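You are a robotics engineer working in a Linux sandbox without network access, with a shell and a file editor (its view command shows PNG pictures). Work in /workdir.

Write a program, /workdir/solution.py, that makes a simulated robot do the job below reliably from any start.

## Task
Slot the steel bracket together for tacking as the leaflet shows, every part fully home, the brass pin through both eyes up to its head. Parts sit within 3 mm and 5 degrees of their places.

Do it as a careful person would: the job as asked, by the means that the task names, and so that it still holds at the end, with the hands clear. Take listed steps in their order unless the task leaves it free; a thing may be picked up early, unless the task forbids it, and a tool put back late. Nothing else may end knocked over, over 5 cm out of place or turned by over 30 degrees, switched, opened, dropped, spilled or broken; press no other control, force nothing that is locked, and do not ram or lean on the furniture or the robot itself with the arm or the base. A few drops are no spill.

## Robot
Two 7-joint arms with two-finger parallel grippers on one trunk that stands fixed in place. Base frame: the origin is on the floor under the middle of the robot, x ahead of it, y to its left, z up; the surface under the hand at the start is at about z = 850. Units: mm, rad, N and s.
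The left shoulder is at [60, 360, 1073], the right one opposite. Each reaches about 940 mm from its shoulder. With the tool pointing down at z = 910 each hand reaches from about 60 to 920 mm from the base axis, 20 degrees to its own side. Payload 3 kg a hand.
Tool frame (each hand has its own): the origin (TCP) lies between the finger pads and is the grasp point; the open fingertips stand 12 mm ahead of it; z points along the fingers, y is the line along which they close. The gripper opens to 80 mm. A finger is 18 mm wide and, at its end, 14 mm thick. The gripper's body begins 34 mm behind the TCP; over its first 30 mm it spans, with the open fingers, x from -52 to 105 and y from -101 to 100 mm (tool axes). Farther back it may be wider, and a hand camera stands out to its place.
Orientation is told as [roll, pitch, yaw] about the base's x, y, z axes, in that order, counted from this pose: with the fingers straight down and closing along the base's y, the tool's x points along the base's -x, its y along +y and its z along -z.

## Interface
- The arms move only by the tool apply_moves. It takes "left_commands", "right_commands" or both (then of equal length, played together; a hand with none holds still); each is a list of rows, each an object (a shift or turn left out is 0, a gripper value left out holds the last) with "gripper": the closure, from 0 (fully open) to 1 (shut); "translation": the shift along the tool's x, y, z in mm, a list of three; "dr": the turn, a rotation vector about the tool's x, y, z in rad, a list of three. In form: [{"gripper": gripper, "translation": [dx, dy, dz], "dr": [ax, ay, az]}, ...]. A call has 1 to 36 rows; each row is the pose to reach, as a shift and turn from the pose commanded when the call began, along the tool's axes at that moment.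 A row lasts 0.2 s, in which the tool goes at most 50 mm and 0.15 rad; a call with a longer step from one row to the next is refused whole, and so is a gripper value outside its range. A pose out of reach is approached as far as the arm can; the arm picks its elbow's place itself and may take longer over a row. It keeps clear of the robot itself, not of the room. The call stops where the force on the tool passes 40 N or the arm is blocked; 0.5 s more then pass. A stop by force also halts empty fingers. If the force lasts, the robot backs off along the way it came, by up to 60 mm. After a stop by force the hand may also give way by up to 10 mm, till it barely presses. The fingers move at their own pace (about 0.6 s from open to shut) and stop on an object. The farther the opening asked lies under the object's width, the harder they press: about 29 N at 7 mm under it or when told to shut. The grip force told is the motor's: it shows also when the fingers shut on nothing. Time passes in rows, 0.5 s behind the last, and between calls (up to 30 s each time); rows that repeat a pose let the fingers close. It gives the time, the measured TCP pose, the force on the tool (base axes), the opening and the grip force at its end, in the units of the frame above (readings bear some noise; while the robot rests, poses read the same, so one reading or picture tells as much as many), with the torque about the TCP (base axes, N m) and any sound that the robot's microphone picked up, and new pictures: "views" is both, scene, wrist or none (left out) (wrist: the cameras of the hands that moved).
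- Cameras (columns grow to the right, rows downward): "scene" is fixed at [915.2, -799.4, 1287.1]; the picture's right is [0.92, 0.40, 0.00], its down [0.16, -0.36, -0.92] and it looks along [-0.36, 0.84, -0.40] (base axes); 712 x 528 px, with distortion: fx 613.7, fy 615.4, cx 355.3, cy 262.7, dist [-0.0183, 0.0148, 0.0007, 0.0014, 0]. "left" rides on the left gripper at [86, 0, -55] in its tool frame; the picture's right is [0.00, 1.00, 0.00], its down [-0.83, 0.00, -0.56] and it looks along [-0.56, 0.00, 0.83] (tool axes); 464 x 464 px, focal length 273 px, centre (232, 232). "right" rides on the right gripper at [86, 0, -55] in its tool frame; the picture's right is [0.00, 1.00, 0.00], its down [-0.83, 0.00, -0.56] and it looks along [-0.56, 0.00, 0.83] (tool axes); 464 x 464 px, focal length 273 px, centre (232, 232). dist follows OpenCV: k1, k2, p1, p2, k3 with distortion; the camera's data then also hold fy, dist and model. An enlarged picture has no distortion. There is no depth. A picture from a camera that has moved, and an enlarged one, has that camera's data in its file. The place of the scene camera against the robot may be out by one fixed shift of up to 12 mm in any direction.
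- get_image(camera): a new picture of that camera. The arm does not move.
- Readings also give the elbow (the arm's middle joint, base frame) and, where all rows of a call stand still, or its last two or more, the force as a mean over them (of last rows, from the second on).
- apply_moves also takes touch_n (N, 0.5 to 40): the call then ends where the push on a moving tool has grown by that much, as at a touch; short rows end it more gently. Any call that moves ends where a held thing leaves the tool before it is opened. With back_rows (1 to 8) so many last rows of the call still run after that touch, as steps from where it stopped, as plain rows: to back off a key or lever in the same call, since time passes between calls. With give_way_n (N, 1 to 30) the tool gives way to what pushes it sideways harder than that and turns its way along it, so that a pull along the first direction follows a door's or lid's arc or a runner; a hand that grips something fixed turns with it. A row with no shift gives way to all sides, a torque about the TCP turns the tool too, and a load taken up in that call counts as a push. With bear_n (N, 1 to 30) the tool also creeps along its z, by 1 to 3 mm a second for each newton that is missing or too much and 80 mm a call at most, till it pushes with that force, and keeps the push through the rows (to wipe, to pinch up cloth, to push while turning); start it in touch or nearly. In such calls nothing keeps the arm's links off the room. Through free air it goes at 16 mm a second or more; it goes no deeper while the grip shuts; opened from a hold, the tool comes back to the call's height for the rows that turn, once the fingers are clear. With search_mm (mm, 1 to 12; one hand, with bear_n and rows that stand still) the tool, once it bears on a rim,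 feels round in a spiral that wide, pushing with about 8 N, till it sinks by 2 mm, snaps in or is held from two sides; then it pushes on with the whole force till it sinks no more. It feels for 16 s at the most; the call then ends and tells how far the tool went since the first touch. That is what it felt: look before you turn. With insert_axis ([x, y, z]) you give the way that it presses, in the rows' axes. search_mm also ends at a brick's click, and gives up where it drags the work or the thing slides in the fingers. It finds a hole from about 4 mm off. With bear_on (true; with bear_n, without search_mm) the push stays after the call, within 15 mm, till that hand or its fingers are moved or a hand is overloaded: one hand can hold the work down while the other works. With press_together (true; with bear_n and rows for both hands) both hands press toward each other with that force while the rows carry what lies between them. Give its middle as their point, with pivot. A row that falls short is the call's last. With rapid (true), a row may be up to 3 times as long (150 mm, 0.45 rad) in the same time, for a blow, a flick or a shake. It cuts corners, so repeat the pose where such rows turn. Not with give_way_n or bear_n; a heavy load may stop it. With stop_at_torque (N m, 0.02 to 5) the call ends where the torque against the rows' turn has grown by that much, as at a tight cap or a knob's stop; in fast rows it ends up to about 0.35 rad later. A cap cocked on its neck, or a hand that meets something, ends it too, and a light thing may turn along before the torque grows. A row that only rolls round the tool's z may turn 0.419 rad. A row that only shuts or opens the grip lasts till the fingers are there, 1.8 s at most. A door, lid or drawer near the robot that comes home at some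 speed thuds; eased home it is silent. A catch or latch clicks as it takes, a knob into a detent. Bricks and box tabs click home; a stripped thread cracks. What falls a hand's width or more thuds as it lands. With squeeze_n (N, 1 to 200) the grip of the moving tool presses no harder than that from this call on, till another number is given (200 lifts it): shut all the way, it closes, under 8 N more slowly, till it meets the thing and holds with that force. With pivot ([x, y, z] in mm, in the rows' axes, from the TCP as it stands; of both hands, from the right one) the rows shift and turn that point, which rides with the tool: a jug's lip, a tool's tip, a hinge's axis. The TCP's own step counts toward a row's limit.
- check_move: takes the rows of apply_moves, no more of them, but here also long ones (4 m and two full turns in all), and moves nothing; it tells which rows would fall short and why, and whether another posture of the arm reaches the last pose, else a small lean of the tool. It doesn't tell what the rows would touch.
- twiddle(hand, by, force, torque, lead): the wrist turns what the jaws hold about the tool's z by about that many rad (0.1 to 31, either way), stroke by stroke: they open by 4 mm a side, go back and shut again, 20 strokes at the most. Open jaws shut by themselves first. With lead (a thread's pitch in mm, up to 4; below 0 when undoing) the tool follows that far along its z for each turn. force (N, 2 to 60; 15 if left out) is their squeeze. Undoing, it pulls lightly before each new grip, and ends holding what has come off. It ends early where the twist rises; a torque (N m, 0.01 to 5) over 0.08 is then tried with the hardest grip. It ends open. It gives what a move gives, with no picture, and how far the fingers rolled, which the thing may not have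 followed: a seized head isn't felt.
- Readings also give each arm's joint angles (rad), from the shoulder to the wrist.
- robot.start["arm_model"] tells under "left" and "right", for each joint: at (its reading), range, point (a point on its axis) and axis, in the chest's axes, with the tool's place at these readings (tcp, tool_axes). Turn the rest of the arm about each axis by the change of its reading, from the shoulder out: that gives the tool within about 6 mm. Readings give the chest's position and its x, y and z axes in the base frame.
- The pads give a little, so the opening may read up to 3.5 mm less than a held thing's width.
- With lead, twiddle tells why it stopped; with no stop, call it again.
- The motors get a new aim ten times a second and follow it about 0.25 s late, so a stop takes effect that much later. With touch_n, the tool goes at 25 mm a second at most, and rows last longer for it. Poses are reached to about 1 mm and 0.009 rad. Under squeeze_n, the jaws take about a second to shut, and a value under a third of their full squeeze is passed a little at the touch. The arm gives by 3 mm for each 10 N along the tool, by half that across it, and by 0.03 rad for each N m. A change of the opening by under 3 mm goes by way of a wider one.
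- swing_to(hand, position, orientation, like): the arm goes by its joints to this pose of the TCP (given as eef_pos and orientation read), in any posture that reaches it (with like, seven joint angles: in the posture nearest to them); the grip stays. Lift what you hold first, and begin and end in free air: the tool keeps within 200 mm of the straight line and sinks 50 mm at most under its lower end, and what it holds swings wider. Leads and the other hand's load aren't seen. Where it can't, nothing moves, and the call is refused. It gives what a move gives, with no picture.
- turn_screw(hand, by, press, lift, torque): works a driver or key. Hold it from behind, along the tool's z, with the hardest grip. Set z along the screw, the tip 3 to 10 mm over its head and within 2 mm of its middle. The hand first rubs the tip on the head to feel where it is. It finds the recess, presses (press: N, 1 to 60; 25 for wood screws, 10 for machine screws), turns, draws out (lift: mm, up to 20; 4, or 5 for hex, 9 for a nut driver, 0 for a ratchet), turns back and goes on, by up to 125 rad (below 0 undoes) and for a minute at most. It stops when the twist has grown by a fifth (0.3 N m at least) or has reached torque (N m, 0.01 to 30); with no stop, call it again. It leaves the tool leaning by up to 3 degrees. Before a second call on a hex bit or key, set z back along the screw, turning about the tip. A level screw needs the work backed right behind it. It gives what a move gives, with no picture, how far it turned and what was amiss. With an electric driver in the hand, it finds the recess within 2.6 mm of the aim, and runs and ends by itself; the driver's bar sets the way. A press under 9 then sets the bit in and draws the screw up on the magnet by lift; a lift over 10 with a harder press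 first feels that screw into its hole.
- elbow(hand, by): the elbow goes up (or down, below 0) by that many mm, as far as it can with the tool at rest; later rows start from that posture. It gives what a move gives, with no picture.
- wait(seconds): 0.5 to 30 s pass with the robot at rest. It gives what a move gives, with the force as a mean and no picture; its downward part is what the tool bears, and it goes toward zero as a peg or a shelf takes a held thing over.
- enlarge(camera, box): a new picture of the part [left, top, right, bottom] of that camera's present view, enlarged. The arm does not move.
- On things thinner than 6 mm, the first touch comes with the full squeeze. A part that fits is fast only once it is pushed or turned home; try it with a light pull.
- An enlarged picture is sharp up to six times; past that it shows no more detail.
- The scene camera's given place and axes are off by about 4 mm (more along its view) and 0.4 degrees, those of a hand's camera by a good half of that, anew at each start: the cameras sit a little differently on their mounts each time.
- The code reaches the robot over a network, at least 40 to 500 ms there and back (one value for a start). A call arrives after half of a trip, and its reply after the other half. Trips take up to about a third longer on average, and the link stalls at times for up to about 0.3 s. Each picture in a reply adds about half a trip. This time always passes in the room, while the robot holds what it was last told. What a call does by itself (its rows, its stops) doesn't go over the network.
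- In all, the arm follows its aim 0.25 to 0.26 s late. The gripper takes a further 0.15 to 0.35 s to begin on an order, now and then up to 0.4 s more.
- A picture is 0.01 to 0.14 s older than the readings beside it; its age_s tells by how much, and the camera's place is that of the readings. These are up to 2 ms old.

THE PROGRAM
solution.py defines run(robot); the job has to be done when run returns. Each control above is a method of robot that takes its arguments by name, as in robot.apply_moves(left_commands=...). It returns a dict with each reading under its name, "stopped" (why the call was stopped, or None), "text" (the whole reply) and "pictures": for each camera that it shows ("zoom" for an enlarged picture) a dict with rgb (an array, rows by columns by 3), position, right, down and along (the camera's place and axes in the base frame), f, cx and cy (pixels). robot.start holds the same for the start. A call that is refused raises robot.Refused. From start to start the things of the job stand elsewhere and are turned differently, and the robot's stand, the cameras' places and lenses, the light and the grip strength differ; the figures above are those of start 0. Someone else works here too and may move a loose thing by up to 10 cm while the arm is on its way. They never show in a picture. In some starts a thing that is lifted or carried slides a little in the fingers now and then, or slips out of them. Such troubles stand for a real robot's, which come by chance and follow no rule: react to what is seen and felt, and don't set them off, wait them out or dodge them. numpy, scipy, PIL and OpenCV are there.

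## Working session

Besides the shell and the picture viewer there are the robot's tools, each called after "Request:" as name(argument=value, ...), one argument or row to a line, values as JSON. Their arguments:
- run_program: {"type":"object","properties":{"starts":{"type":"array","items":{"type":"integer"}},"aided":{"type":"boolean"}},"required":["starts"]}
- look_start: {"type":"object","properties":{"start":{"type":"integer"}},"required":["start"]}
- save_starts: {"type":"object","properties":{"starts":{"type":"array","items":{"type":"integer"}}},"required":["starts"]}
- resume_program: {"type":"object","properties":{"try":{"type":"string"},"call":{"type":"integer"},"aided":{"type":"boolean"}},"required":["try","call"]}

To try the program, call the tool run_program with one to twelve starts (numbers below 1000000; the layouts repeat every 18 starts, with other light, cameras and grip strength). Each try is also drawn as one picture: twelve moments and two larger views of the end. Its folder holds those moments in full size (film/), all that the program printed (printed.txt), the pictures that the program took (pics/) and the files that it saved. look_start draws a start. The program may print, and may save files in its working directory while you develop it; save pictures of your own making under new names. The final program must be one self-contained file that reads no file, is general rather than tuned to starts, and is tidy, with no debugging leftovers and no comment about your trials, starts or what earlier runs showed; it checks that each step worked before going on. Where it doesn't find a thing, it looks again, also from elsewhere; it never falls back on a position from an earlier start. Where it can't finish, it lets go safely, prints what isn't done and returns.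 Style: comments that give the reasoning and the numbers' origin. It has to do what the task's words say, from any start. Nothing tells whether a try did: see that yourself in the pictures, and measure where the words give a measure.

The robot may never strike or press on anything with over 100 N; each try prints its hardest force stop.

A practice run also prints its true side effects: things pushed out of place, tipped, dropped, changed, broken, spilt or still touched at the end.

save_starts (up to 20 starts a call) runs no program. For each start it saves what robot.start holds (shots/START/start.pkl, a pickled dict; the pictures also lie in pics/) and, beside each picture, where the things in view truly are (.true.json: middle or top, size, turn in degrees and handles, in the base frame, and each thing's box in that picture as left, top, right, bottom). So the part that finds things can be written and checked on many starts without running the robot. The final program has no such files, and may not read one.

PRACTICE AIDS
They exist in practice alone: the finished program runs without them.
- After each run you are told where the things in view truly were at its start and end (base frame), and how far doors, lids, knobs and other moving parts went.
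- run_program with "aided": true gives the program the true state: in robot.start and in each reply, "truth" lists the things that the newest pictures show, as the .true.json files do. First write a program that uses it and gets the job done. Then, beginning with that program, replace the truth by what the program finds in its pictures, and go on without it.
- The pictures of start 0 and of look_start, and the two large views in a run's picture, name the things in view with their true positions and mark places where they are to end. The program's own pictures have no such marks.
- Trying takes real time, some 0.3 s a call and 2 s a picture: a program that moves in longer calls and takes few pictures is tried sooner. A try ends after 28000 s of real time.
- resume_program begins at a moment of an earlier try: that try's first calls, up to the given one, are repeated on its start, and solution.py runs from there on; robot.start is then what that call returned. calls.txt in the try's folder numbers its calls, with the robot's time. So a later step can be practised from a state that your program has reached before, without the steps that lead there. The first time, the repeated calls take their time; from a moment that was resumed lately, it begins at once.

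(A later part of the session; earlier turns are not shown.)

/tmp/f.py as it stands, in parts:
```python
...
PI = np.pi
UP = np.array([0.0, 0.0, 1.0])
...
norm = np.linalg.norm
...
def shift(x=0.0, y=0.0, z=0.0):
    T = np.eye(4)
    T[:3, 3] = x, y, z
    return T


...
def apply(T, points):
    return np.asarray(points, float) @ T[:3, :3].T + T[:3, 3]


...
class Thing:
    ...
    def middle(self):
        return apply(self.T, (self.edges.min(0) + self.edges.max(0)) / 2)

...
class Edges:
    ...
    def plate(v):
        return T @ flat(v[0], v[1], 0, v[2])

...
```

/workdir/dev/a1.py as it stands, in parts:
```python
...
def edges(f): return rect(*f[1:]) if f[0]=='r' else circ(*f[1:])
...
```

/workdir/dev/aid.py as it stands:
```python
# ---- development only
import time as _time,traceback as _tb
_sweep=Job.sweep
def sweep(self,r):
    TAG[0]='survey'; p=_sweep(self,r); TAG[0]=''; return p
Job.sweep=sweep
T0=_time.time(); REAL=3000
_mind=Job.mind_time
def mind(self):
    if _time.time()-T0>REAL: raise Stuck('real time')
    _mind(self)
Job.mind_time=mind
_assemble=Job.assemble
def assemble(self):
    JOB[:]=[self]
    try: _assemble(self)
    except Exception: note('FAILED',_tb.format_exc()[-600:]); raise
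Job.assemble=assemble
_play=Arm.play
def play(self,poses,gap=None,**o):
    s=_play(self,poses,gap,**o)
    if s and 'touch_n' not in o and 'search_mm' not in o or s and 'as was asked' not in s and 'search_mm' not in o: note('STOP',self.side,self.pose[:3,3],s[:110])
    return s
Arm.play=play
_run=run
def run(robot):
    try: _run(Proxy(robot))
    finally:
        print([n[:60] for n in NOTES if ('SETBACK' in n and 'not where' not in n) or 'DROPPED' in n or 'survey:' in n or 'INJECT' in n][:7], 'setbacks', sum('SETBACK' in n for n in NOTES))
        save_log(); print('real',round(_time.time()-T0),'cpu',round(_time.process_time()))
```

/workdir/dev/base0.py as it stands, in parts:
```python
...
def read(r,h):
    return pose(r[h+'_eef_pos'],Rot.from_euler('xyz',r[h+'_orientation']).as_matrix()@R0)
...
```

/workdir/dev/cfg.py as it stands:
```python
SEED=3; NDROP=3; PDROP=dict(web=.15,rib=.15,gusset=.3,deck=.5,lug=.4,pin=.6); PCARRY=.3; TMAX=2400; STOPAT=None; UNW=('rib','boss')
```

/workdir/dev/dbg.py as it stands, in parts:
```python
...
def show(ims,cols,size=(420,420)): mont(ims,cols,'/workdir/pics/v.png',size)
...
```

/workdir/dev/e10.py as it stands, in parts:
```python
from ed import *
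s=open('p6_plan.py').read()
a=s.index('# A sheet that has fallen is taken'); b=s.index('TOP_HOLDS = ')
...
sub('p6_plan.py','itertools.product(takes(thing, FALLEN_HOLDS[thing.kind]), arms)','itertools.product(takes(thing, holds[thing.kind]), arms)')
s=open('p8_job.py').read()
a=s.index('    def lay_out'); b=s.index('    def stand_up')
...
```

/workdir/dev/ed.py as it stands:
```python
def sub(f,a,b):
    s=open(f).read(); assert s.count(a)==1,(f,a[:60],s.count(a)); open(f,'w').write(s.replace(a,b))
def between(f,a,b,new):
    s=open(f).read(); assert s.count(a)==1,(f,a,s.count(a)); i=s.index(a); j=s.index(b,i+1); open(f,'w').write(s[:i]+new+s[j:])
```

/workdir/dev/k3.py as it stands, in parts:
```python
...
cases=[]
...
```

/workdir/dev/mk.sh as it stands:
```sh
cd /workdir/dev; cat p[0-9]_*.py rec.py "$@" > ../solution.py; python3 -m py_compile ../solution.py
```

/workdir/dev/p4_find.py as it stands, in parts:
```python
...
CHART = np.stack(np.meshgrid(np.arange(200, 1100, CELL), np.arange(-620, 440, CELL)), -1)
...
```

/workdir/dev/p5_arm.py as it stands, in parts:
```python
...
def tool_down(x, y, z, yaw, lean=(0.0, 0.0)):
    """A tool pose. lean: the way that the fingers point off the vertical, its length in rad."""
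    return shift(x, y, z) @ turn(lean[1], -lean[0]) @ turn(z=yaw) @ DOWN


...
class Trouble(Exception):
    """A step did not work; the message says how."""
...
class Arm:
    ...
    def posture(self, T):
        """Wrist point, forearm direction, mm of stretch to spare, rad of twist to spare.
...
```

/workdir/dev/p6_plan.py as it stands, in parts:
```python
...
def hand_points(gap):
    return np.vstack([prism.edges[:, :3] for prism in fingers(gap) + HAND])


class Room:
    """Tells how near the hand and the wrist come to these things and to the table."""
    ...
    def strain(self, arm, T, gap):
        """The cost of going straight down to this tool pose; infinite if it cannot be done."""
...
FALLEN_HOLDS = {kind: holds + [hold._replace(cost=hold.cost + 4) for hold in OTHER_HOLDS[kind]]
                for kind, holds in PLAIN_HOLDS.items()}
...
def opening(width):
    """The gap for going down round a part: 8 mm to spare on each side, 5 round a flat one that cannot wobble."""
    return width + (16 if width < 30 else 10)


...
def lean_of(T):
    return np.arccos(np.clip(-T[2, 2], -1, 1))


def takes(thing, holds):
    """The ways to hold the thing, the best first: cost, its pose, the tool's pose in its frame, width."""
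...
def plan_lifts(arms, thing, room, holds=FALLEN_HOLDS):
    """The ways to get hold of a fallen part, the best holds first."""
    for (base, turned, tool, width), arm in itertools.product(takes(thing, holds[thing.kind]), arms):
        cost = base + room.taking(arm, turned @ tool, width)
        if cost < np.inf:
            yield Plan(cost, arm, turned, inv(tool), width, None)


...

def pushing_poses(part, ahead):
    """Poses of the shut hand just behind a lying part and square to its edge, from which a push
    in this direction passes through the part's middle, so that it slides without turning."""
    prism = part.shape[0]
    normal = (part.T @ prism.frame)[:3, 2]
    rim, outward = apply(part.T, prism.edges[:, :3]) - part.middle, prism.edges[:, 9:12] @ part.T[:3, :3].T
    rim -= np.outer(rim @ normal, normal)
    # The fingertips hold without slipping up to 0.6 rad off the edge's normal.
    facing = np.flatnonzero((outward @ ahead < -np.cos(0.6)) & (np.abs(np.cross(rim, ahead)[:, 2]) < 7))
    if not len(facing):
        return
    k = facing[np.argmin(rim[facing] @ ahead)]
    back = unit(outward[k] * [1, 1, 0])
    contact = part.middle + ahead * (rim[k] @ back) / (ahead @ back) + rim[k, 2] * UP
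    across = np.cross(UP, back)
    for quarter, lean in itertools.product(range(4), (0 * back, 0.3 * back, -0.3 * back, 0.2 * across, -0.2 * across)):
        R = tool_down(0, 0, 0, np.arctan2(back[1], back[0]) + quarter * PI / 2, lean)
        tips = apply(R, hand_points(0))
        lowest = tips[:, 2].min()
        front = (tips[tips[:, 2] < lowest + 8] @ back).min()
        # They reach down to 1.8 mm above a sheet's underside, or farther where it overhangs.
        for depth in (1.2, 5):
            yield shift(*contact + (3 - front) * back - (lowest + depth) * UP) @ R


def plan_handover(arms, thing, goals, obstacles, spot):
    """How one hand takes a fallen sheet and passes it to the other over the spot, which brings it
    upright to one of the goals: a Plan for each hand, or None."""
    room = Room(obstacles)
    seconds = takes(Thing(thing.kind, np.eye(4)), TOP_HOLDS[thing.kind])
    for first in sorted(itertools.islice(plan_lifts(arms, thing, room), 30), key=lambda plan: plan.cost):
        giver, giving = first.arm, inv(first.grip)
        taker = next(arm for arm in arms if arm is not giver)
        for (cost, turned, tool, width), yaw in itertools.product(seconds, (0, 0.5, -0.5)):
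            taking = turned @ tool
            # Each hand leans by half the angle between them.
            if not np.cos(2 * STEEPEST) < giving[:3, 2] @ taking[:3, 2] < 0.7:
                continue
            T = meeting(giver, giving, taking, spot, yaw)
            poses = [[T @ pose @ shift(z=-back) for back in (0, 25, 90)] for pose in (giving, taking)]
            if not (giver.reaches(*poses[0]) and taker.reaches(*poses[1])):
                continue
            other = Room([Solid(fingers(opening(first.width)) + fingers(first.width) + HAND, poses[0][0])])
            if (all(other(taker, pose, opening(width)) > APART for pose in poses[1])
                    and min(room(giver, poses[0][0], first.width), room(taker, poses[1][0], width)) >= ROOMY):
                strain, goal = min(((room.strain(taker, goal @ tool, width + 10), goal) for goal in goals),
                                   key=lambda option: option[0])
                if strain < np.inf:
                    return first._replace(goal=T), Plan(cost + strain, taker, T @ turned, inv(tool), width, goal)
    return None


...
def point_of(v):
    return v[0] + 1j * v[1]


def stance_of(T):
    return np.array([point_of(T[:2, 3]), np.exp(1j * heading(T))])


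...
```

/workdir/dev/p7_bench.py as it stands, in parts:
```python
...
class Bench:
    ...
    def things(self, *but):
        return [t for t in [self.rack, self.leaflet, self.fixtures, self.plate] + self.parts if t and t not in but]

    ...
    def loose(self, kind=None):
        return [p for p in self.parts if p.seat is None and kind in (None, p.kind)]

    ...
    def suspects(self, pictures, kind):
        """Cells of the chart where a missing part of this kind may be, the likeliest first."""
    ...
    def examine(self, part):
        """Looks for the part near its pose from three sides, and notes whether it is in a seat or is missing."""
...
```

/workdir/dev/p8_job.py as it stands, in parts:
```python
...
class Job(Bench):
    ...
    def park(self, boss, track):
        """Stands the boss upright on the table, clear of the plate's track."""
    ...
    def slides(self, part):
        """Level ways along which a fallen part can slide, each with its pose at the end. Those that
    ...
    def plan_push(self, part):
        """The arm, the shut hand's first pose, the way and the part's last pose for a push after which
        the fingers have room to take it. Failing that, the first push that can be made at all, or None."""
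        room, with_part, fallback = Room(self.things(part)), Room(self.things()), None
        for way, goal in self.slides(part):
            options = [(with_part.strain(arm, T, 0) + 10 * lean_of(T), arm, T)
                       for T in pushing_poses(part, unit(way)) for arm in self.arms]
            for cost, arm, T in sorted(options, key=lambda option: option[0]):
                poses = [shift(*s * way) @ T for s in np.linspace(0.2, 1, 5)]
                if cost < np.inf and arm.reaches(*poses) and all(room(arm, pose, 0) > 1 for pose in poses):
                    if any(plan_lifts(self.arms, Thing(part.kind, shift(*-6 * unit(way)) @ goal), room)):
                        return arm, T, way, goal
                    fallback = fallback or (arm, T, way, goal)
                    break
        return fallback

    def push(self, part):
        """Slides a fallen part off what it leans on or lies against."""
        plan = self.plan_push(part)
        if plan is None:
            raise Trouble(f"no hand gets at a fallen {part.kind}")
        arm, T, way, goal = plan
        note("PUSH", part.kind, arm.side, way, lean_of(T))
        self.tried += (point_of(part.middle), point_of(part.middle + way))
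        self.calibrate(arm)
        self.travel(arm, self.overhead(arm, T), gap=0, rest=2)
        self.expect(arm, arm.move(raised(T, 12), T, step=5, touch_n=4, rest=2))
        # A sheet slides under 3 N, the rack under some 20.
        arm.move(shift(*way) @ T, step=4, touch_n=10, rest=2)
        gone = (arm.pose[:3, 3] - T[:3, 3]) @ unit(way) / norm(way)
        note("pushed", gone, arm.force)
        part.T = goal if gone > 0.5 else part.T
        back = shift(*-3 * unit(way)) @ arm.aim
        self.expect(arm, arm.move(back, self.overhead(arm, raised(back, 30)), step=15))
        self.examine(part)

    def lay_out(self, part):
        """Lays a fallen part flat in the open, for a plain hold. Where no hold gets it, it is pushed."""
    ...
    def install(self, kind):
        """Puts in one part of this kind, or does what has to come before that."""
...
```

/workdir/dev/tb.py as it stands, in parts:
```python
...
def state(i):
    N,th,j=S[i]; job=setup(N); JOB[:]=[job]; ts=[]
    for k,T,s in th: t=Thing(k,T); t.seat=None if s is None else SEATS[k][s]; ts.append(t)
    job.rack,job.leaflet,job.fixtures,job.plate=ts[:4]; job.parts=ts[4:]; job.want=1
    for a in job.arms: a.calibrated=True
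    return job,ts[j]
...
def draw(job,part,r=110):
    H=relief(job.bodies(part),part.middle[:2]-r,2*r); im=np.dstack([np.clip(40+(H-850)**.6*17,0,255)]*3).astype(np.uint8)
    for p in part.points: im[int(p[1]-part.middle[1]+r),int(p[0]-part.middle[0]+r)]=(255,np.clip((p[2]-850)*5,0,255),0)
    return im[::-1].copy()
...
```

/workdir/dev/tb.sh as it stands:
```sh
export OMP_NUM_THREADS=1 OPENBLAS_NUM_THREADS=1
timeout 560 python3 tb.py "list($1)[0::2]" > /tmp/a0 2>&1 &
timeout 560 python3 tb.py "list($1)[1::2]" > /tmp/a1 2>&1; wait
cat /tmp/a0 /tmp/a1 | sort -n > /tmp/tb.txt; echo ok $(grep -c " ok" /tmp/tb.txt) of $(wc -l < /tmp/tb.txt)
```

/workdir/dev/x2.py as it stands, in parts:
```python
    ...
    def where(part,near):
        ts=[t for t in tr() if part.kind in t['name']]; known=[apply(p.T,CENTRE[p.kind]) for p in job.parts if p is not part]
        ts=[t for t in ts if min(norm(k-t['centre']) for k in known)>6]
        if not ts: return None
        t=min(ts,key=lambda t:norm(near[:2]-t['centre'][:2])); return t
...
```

```bash
cd /workdir/dev; cat tv.py; cat > k8.py <<'EOF'
from tb import *
ims=[]
for i in eval(sys.argv[1]):
    job,part=state(i); ims.append(draw(job,part,130)); 
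    try:
        for _ in range(5): job.install(part.kind); ims.append(draw(job,part,130))
    except Trouble as e: pass
    print(i,len(ims),part.middle)
show([cv2.resize(m,None,fx=1.5,fy=1.5,interpolation=0) for m in ims],4,(390,390))
EOF
python3 k8.py "[3,40,44,75]"
```

```text
from tb import *
ids=eval(sys.argv[1]) if len(sys.argv)>1 else [int(l.split()[0]) for l in open('/tmp/tb.txt') if ' ok' not in l and l[0].isdigit()]
ims=[]
for i in ids[:54]:
    job,part=state(i); im=draw(job,part,88); n=len(list(plan_lifts(job.arms,part,Room(job.things(part)))))
    cv2.putText(im,'%d L%d g%d'%(i,n,len(job.empty_rails(part)) if part.kind!='deck' else 0),(2,12),0,.45,(0,255,255)); ims.append(im)
k=9 if len(ims)>24 else 6
show(ims,k,(1584//k,)*2)
3 2 [500.244 -23.906 872.524]
40 4 [ 522.484 -229.813  871.434]
44 6 [ 543.792 -235.994  855.993]
75 9 [ 511.05  -316.882  853.   ]
```

View /workdir/pics/v.png

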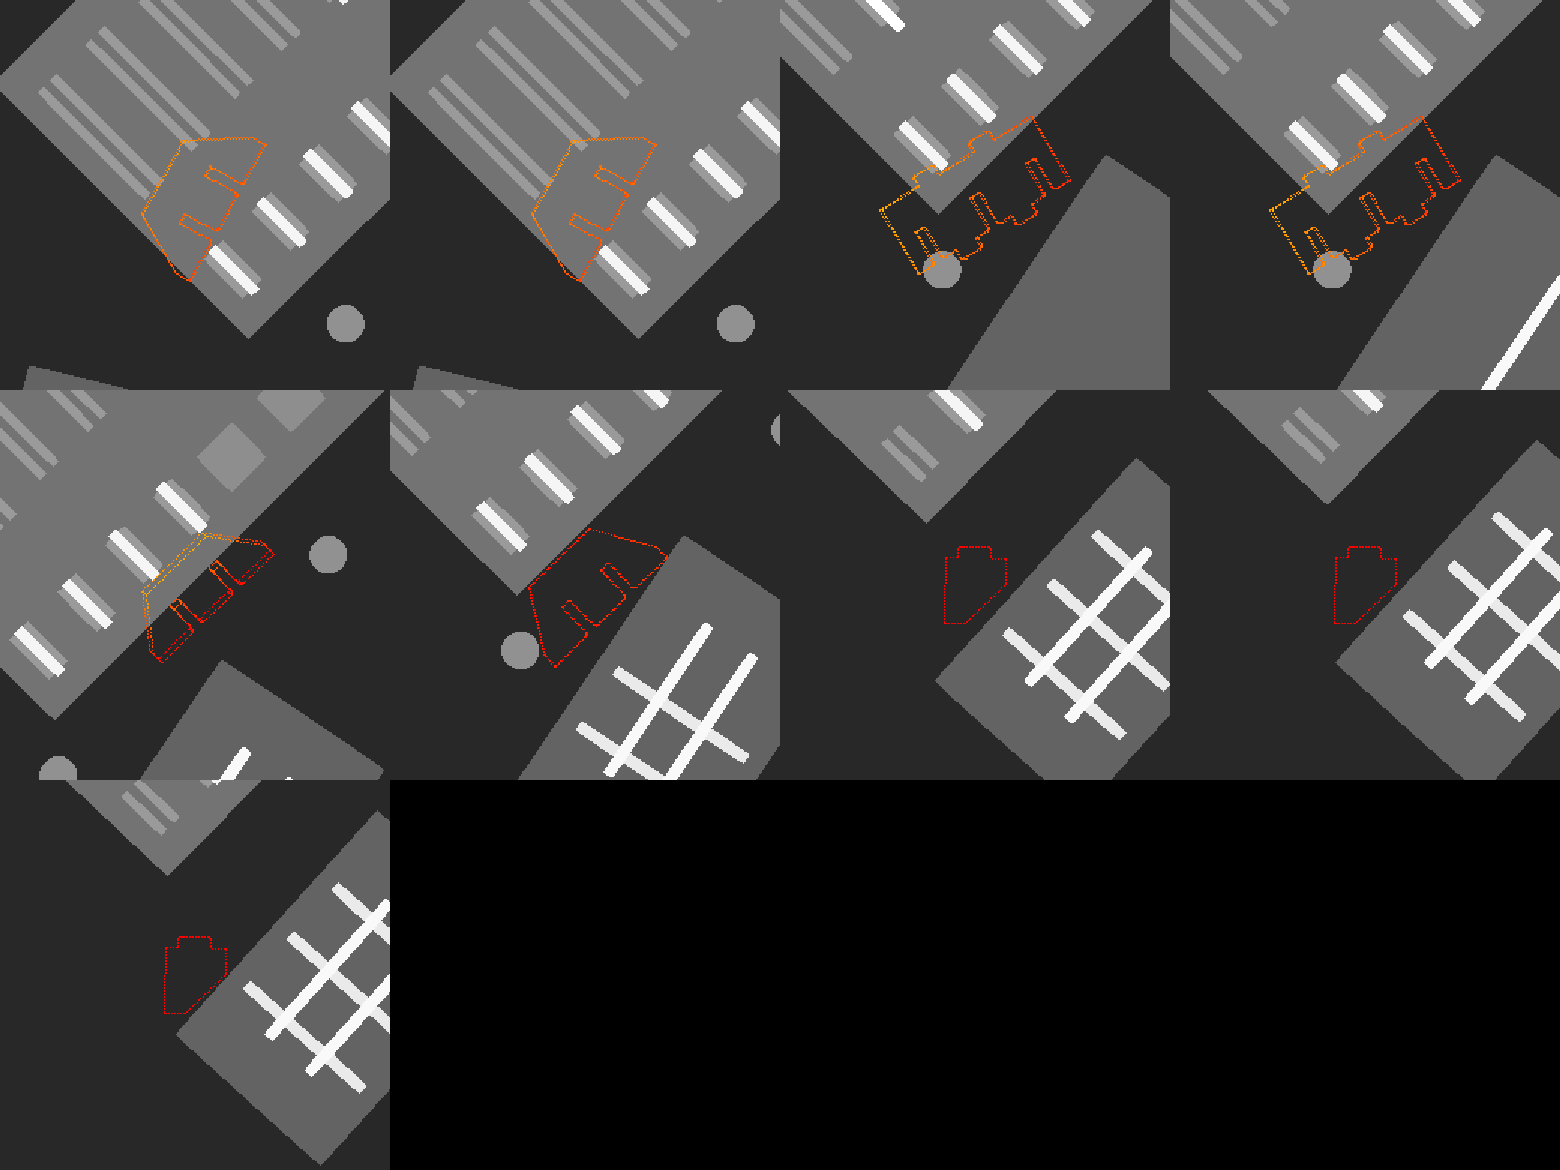

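```bash
cd /workdir/dev; cat > k9.py <<'EOF'
from tb import *
job,part=state(int(sys.argv[1])); room=Room(job.things(part)); print(part.middle,[(p.kind,p.middle.round()) for p in job.loose('boss')])
L=list(plan_lifts(job.arms,part,room)); print(len(L),[(p.arm.side,round(p.cost),p.width) for p in L][:10])
for base,turned,tool,w in takes(part,FALLEN_HOLDS[part.kind]):
    T=turned@tool
    if apply(T,hand_points(60))[:,2].min()>851 and apply(T,hand_points(60))[:,2].min()<852:
        a=job.arms[0]; print(round(base),w,'lean %.1f'%lean_of(T),np.round(a.posture(T)[2:],1),'room %.1f %.1f'%(room(a,T,opening(w)),Room(job.things(part),False)(a,T,opening(w))),[t.kind for t in job.things(part) if Room([t],False)(a,T,opening(w))<1])
S=job.slides(part); print(len(S))
EOF
python3 k9.py 75 | cut -c1-150 | awk 'NR<3 || NR%2' | head -50
```

```text
[ 524.625 -292.392  853.   ] [('boss', array([ 700., -210.,  860.])), ('boss', array([ 708., -115.,  860.]))]
0 []
10 40 lean 0.0 [45.2  2. ] room -12.8 -12.8 ['plate', 'web', 'rib', 'rib']
14 40 lean 0.0 [44.7  2. ] room -16.7 -16.7 ['plate', 'web', 'rib', 'rib']
14 51.5 lean 0.0 [42.2  1.7] room -4.2 -4.2 ['plate']
14 40.8 lean 0.0 [44.1  2.5] room -15.4 -15.4 ['plate', 'web', 'rib']
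16 40 lean 0.0 [45.8  2.1] room -8.4 -8.4 ['plate', 'web', 'rib']
16 51.5 lean 0.0 [40.5  1.7] room -2.7 -2.7 ['plate']
16 40.8 lean 0.0 [42.5  2.5] room -10.5 -10.5 ['plate', 'web', 'rib']
26 40 lean 0.3 [59.4  1.5] room -17.3 -17.3 ['plate', 'web', 'rib', 'rib']
26 40 lean 0.3 [103.6  -0.3] room -8.1 -8.1 ['plate', 'web', 'rib', 'gusset']
30 40 lean 0.3 [61.2  1.5] room -17.1 -17.1 ['plate', 'web', 'rib', 'rib']
30 40 lean 0.3 [100.8  -0.3] room -11.3 -11.3 ['plate', 'web', 'rib', 'rib', 'gusset']
30 51.5 lean 0.3 [-23.    1.5] room -4.7 -4.7 ['plate']
30 51.5 lean 0.3 [153.2   0.4] room -10.5 -10.5 ['plate', 'web', 'rib']
30 40.8 lean 0.3 [-8.4  2.3] room -12.9 -12.9 ['plate', 'web', 'rib']
30 40.8 lean 0.3 [150.7  -0.1] room -19.1 -19.1 ['plate', 'web', 'rib']
32 40 lean 0.3 [57.8  1.5] room -13.5 -13.5 ['web', 'rib', 'rib']
32 40 lean 0.3 [106.4  -0.3] room -6.8 -6.8 ['plate', 'web', 'rib', 'gusset']
32 51.5 lean 0.3 [-23.1   1.5] room -3.5 -3.5 ['plate']
32 51.5 lean 0.3 [147.2   0.4] room -8.0 -8.0 ['rack', 'web', 'rib', 'rib']
32 40.8 lean 0.3 [-8.5  2.2] room -12.9 -12.9 ['plate', 'web', 'rib']
32 40.8 lean 0.3 [145.6  -0.1] room -18.9 -18.9 ['plate', 'web', 'rib']
43 40 lean 0.6 [117.3   1.1] room -19.2 -19.2 ['plate', 'web', 'web', 'rib', 'rib']
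43 40 lean 0.6 [152.7  -0.4] room -10.1 -10.1 ['rack', 'plate', 'web', 'rib', 'gusset']
47 40 lean 0.6 [117.5   1.1] room -23.4 -23.4 ['plate', 'web', 'web', 'rib', 'rib']
47 40 lean 0.6 [149.4  -0.4] room -11.0 -11.0 ['rack', 'plate', 'web', 'rib', 'gusset']
47 51.5 lean 0.6 [-21.4  -0.2] room -3.6 -3.6 ['plate']
47 51.5 lean 0.6 [188.2   0.4] room -11.4 -11.4 ['plate', 'web', 'rib', 'rib', 'rib']
47 40.8 lean 0.6 [7.4 1.4] room -13.8 -13.8 ['plate', 'web', 'rib']
47 40.8 lean 0.6 [199.2  -0. ] room -18.6 -18.6 ['plate', 'web', 'rib']
49 40 lean 0.6 [117.3   1.1] room -18.6 -18.6 ['plate', 'web', 'rib', 'rib']
49 40 lean 0.6 [156.1  -0.4] room -7.3 -7.3 ['rack', 'plate', 'rib', 'gusset']
49 51.5 lean 0.6 [-21.1  -0.2] room -1.3 -1.3 ['plate']
49 51.5 lean 0.6 [194.1   0.4] room -7.2 -7.2 ['rack', 'plate', 'web', 'rib', 'rib', 'rib']
49 40.8 lean 0.6 [8.3 1.4] room -10.4 -10.4 ['plate', 'web', 'rib']
49 40.8 lean 0.6 [204.4  -0. ] room -20.8 -20.8 ['plate', 'web', 'rib', 'rib']
74
```

```bash
cd /workdir/dev; cat > /tmp/e.py <<'EOF'
from ed import sub
s=open('p6_plan.py').read()
a=s.index('def pushing_poses'); b=s.index('def plan_handover')
s=s[:a]+'''def pushing_poses(part, ahead):
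    """Poses of the shut hand just behind a lying part, each with a cost, from which a push in this
    direction passes through the part's middle, so that it slides without turning."""
    prism = part.shape[0]
    normal = (part.T @ prism.frame)[:3, 2]
    rim, outward = apply(part.T, prism.edges[:, :3]) - part.middle, prism.edges[:, 9:12] @ part.T[:3, :3].T
    rim -= np.outer(rim @ normal, normal)
    aside = np.abs(np.cross(rim, ahead)[:, 2])
    # The fingertips hold without slipping up to 0.6 rad off an edge's normal. They are best set
    # square to the edge; square to their way, they also catch a corner.
    facing = (outward @ ahead < -np.cos(0.6)) & (aside < 7)
    edge, corner = (np.argmin(np.where(near, rim @ ahead, np.inf)) for near in (facing, aside < 9))
    touches = [(0, edge, unit(outward[edge] * [1, 1, 0]))] if facing.any() else []
    if touches or aside[corner] < 6:
        touches.append((8, corner, -ahead))
    for (cost, k, back), quarter in itertools.product(touches, range(4)):
        contact = part.middle + ahead * (rim[k] @ back) / (ahead @ back) + rim[k, 2] * UP
        across = np.cross(UP, back)
        for lean in (0 * back, 0.3 * back, -0.3 * back, 0.2 * across, -0.2 * across):
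            R = tool_down(0, 0, 0, np.arctan2(back[1], back[0]) + quarter * PI / 2, lean)
            tips = apply(R, hand_points(0))
            lowest = tips[:, 2].min()
            front = (tips[tips[:, 2] < lowest + 8] @ back).min()
            # They reach down to 1.8 mm above a sheet's underside, or farther where it overhangs.
            for depth in (1.2, 5):
                yield cost + 10 * norm(lean), shift(*contact + (3 - front) * back - (lowest + depth) * UP) @ R


'''+s[b:]
open('p6_plan.py','w').write(s)
sub('p8_job.py','''            options = [(with_part.strain(arm, T, 0) + 10 * lean_of(T), arm, T)
                       for T in pushing_poses(part, unit(way)) for arm in self.arms]''','''            options = [(cost + with_part.strain(arm, T, 0), arm, T)
                       for cost, T in pushing_poses(part, unit(way)) for arm in self.arms]''')
EOF
PYTHONPATH=. python3 /tmp/e.py; CPU=70 sh tb.sh "[74,75,3,40,44]"; cat /tmp/tb.txt
```

```text
ok 3 of 5
3 rib z23 t12 iPS ok 5s
40 web z21 t12 i FAIL no hand gets at a fa 4s
44 rib z18 t37 P FAIL no hand gets at a fa 5s
74 rib z9 t14 PS ok 4s
75 gusset z3 t0 PiS ok 4s
```

```bash
cd /workdir/dev; cat > /tmp/e.py <<'EOF'
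from ed import sub
sub('p8_job.py','''        if plan is None:
            raise Trouble(f"no hand gets at a fallen {part.kind}")''','''        if plan is None:
            for boss in self.loose("boss"):
                if norm(part.points - boss.middle, axis=1).min() < 40:
                    return self.park(boss, np.array([(point_of(part.middle), 1), stance_of(self.plate.T)]))
            raise Trouble(f"no hand gets at a fallen {part.kind}")''')
sub('p8_job.py','''        self.examine(part)

    def lay_out''','''        return self.examine(part)

    def lay_out''')
sub('p8_job.py','''"""Slides a fallen part off what it leans on or lies against."""''','''"""Slides a fallen part off what it leans on or lies against, or first takes a boss out of the way."""''')
EOF
PYTHONPATH=. python3 /tmp/e.py; CPU=70 sh tb.sh "[40,44]"; cat /tmp/tb.txt; cat all.sh; cat > k10.py <<'EOF'
from k3 import *
n,b,P,kind,xy=cases[0]; b.unsearched=collections.defaultdict(lambda: np.ones(CHART.shape[:2]))
b.last_seen=[457-254j]
for r in range(2):
    print([(CHART[c]-xy).astype(int).tolist() for c in b.suspects(P,kind)])
EOF
python3 k10.py
```

```text
ok 1 of 2
40 web z21 t12 i FAIL cpu 70s
44 rib z18 t37 PbPS ok 14s
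export OMP_NUM_THREADS=1 OPENBLAS_NUM_THREADS=1; cd /workdir/dev
(timeout 560 python3 mock.py "range(0,18,2)" > /tmp/m0.txt 2>&1 &  timeout 560 python3 mock.py "range(1,18,2)" > /tmp/m1.txt 2>&1; wait); sort -n /tmp/m0.txt /tmp/m1.txt | cut -c1-200 | head -40
[[-143, -166], [-57, -202], [31, -180], [-129, -2], [-61, -78], [9, -78], [-59, -8], [-131, -78], [-61, -132]]
[[-35, 56], [55, -102], [-103, -154], [-185, -6], [11, -8], [-13, -148], [-201, -78], [81, -32], [-105, 68]]
```

```bash
cd /workdir/dev; echo "SEED=11; NDROP=3; PDROP=dict(web=.15,rib=.15,gusset=.35,boss=.1,deck=.3,lug=.5,pin=.4); PCARRY=.85; TMAX=1750; STOPAT=None; UNW=()" > cfg.py; sh mk.sh aid.py inj.py cfg.py; mkdir -p bak30; cp p?_*.py bak30/; OMP_NUM_THREADS=1 timeout 200 python3 mock.py "[3]" | cut -c1-200; (export OMP_NUM_THREADS=1 OPENBLAS_NUM_THREADS=1 CPU=120; nohup nice python3 tb.py "range(120)" > /tmp/tb_all.txt 2>&1 &)
```

```text
3 13 tows 0 parks 1 left 0 maxcost 30 plate [ 613. -326.] 319s room 99 reach 0 cpu 14 
```

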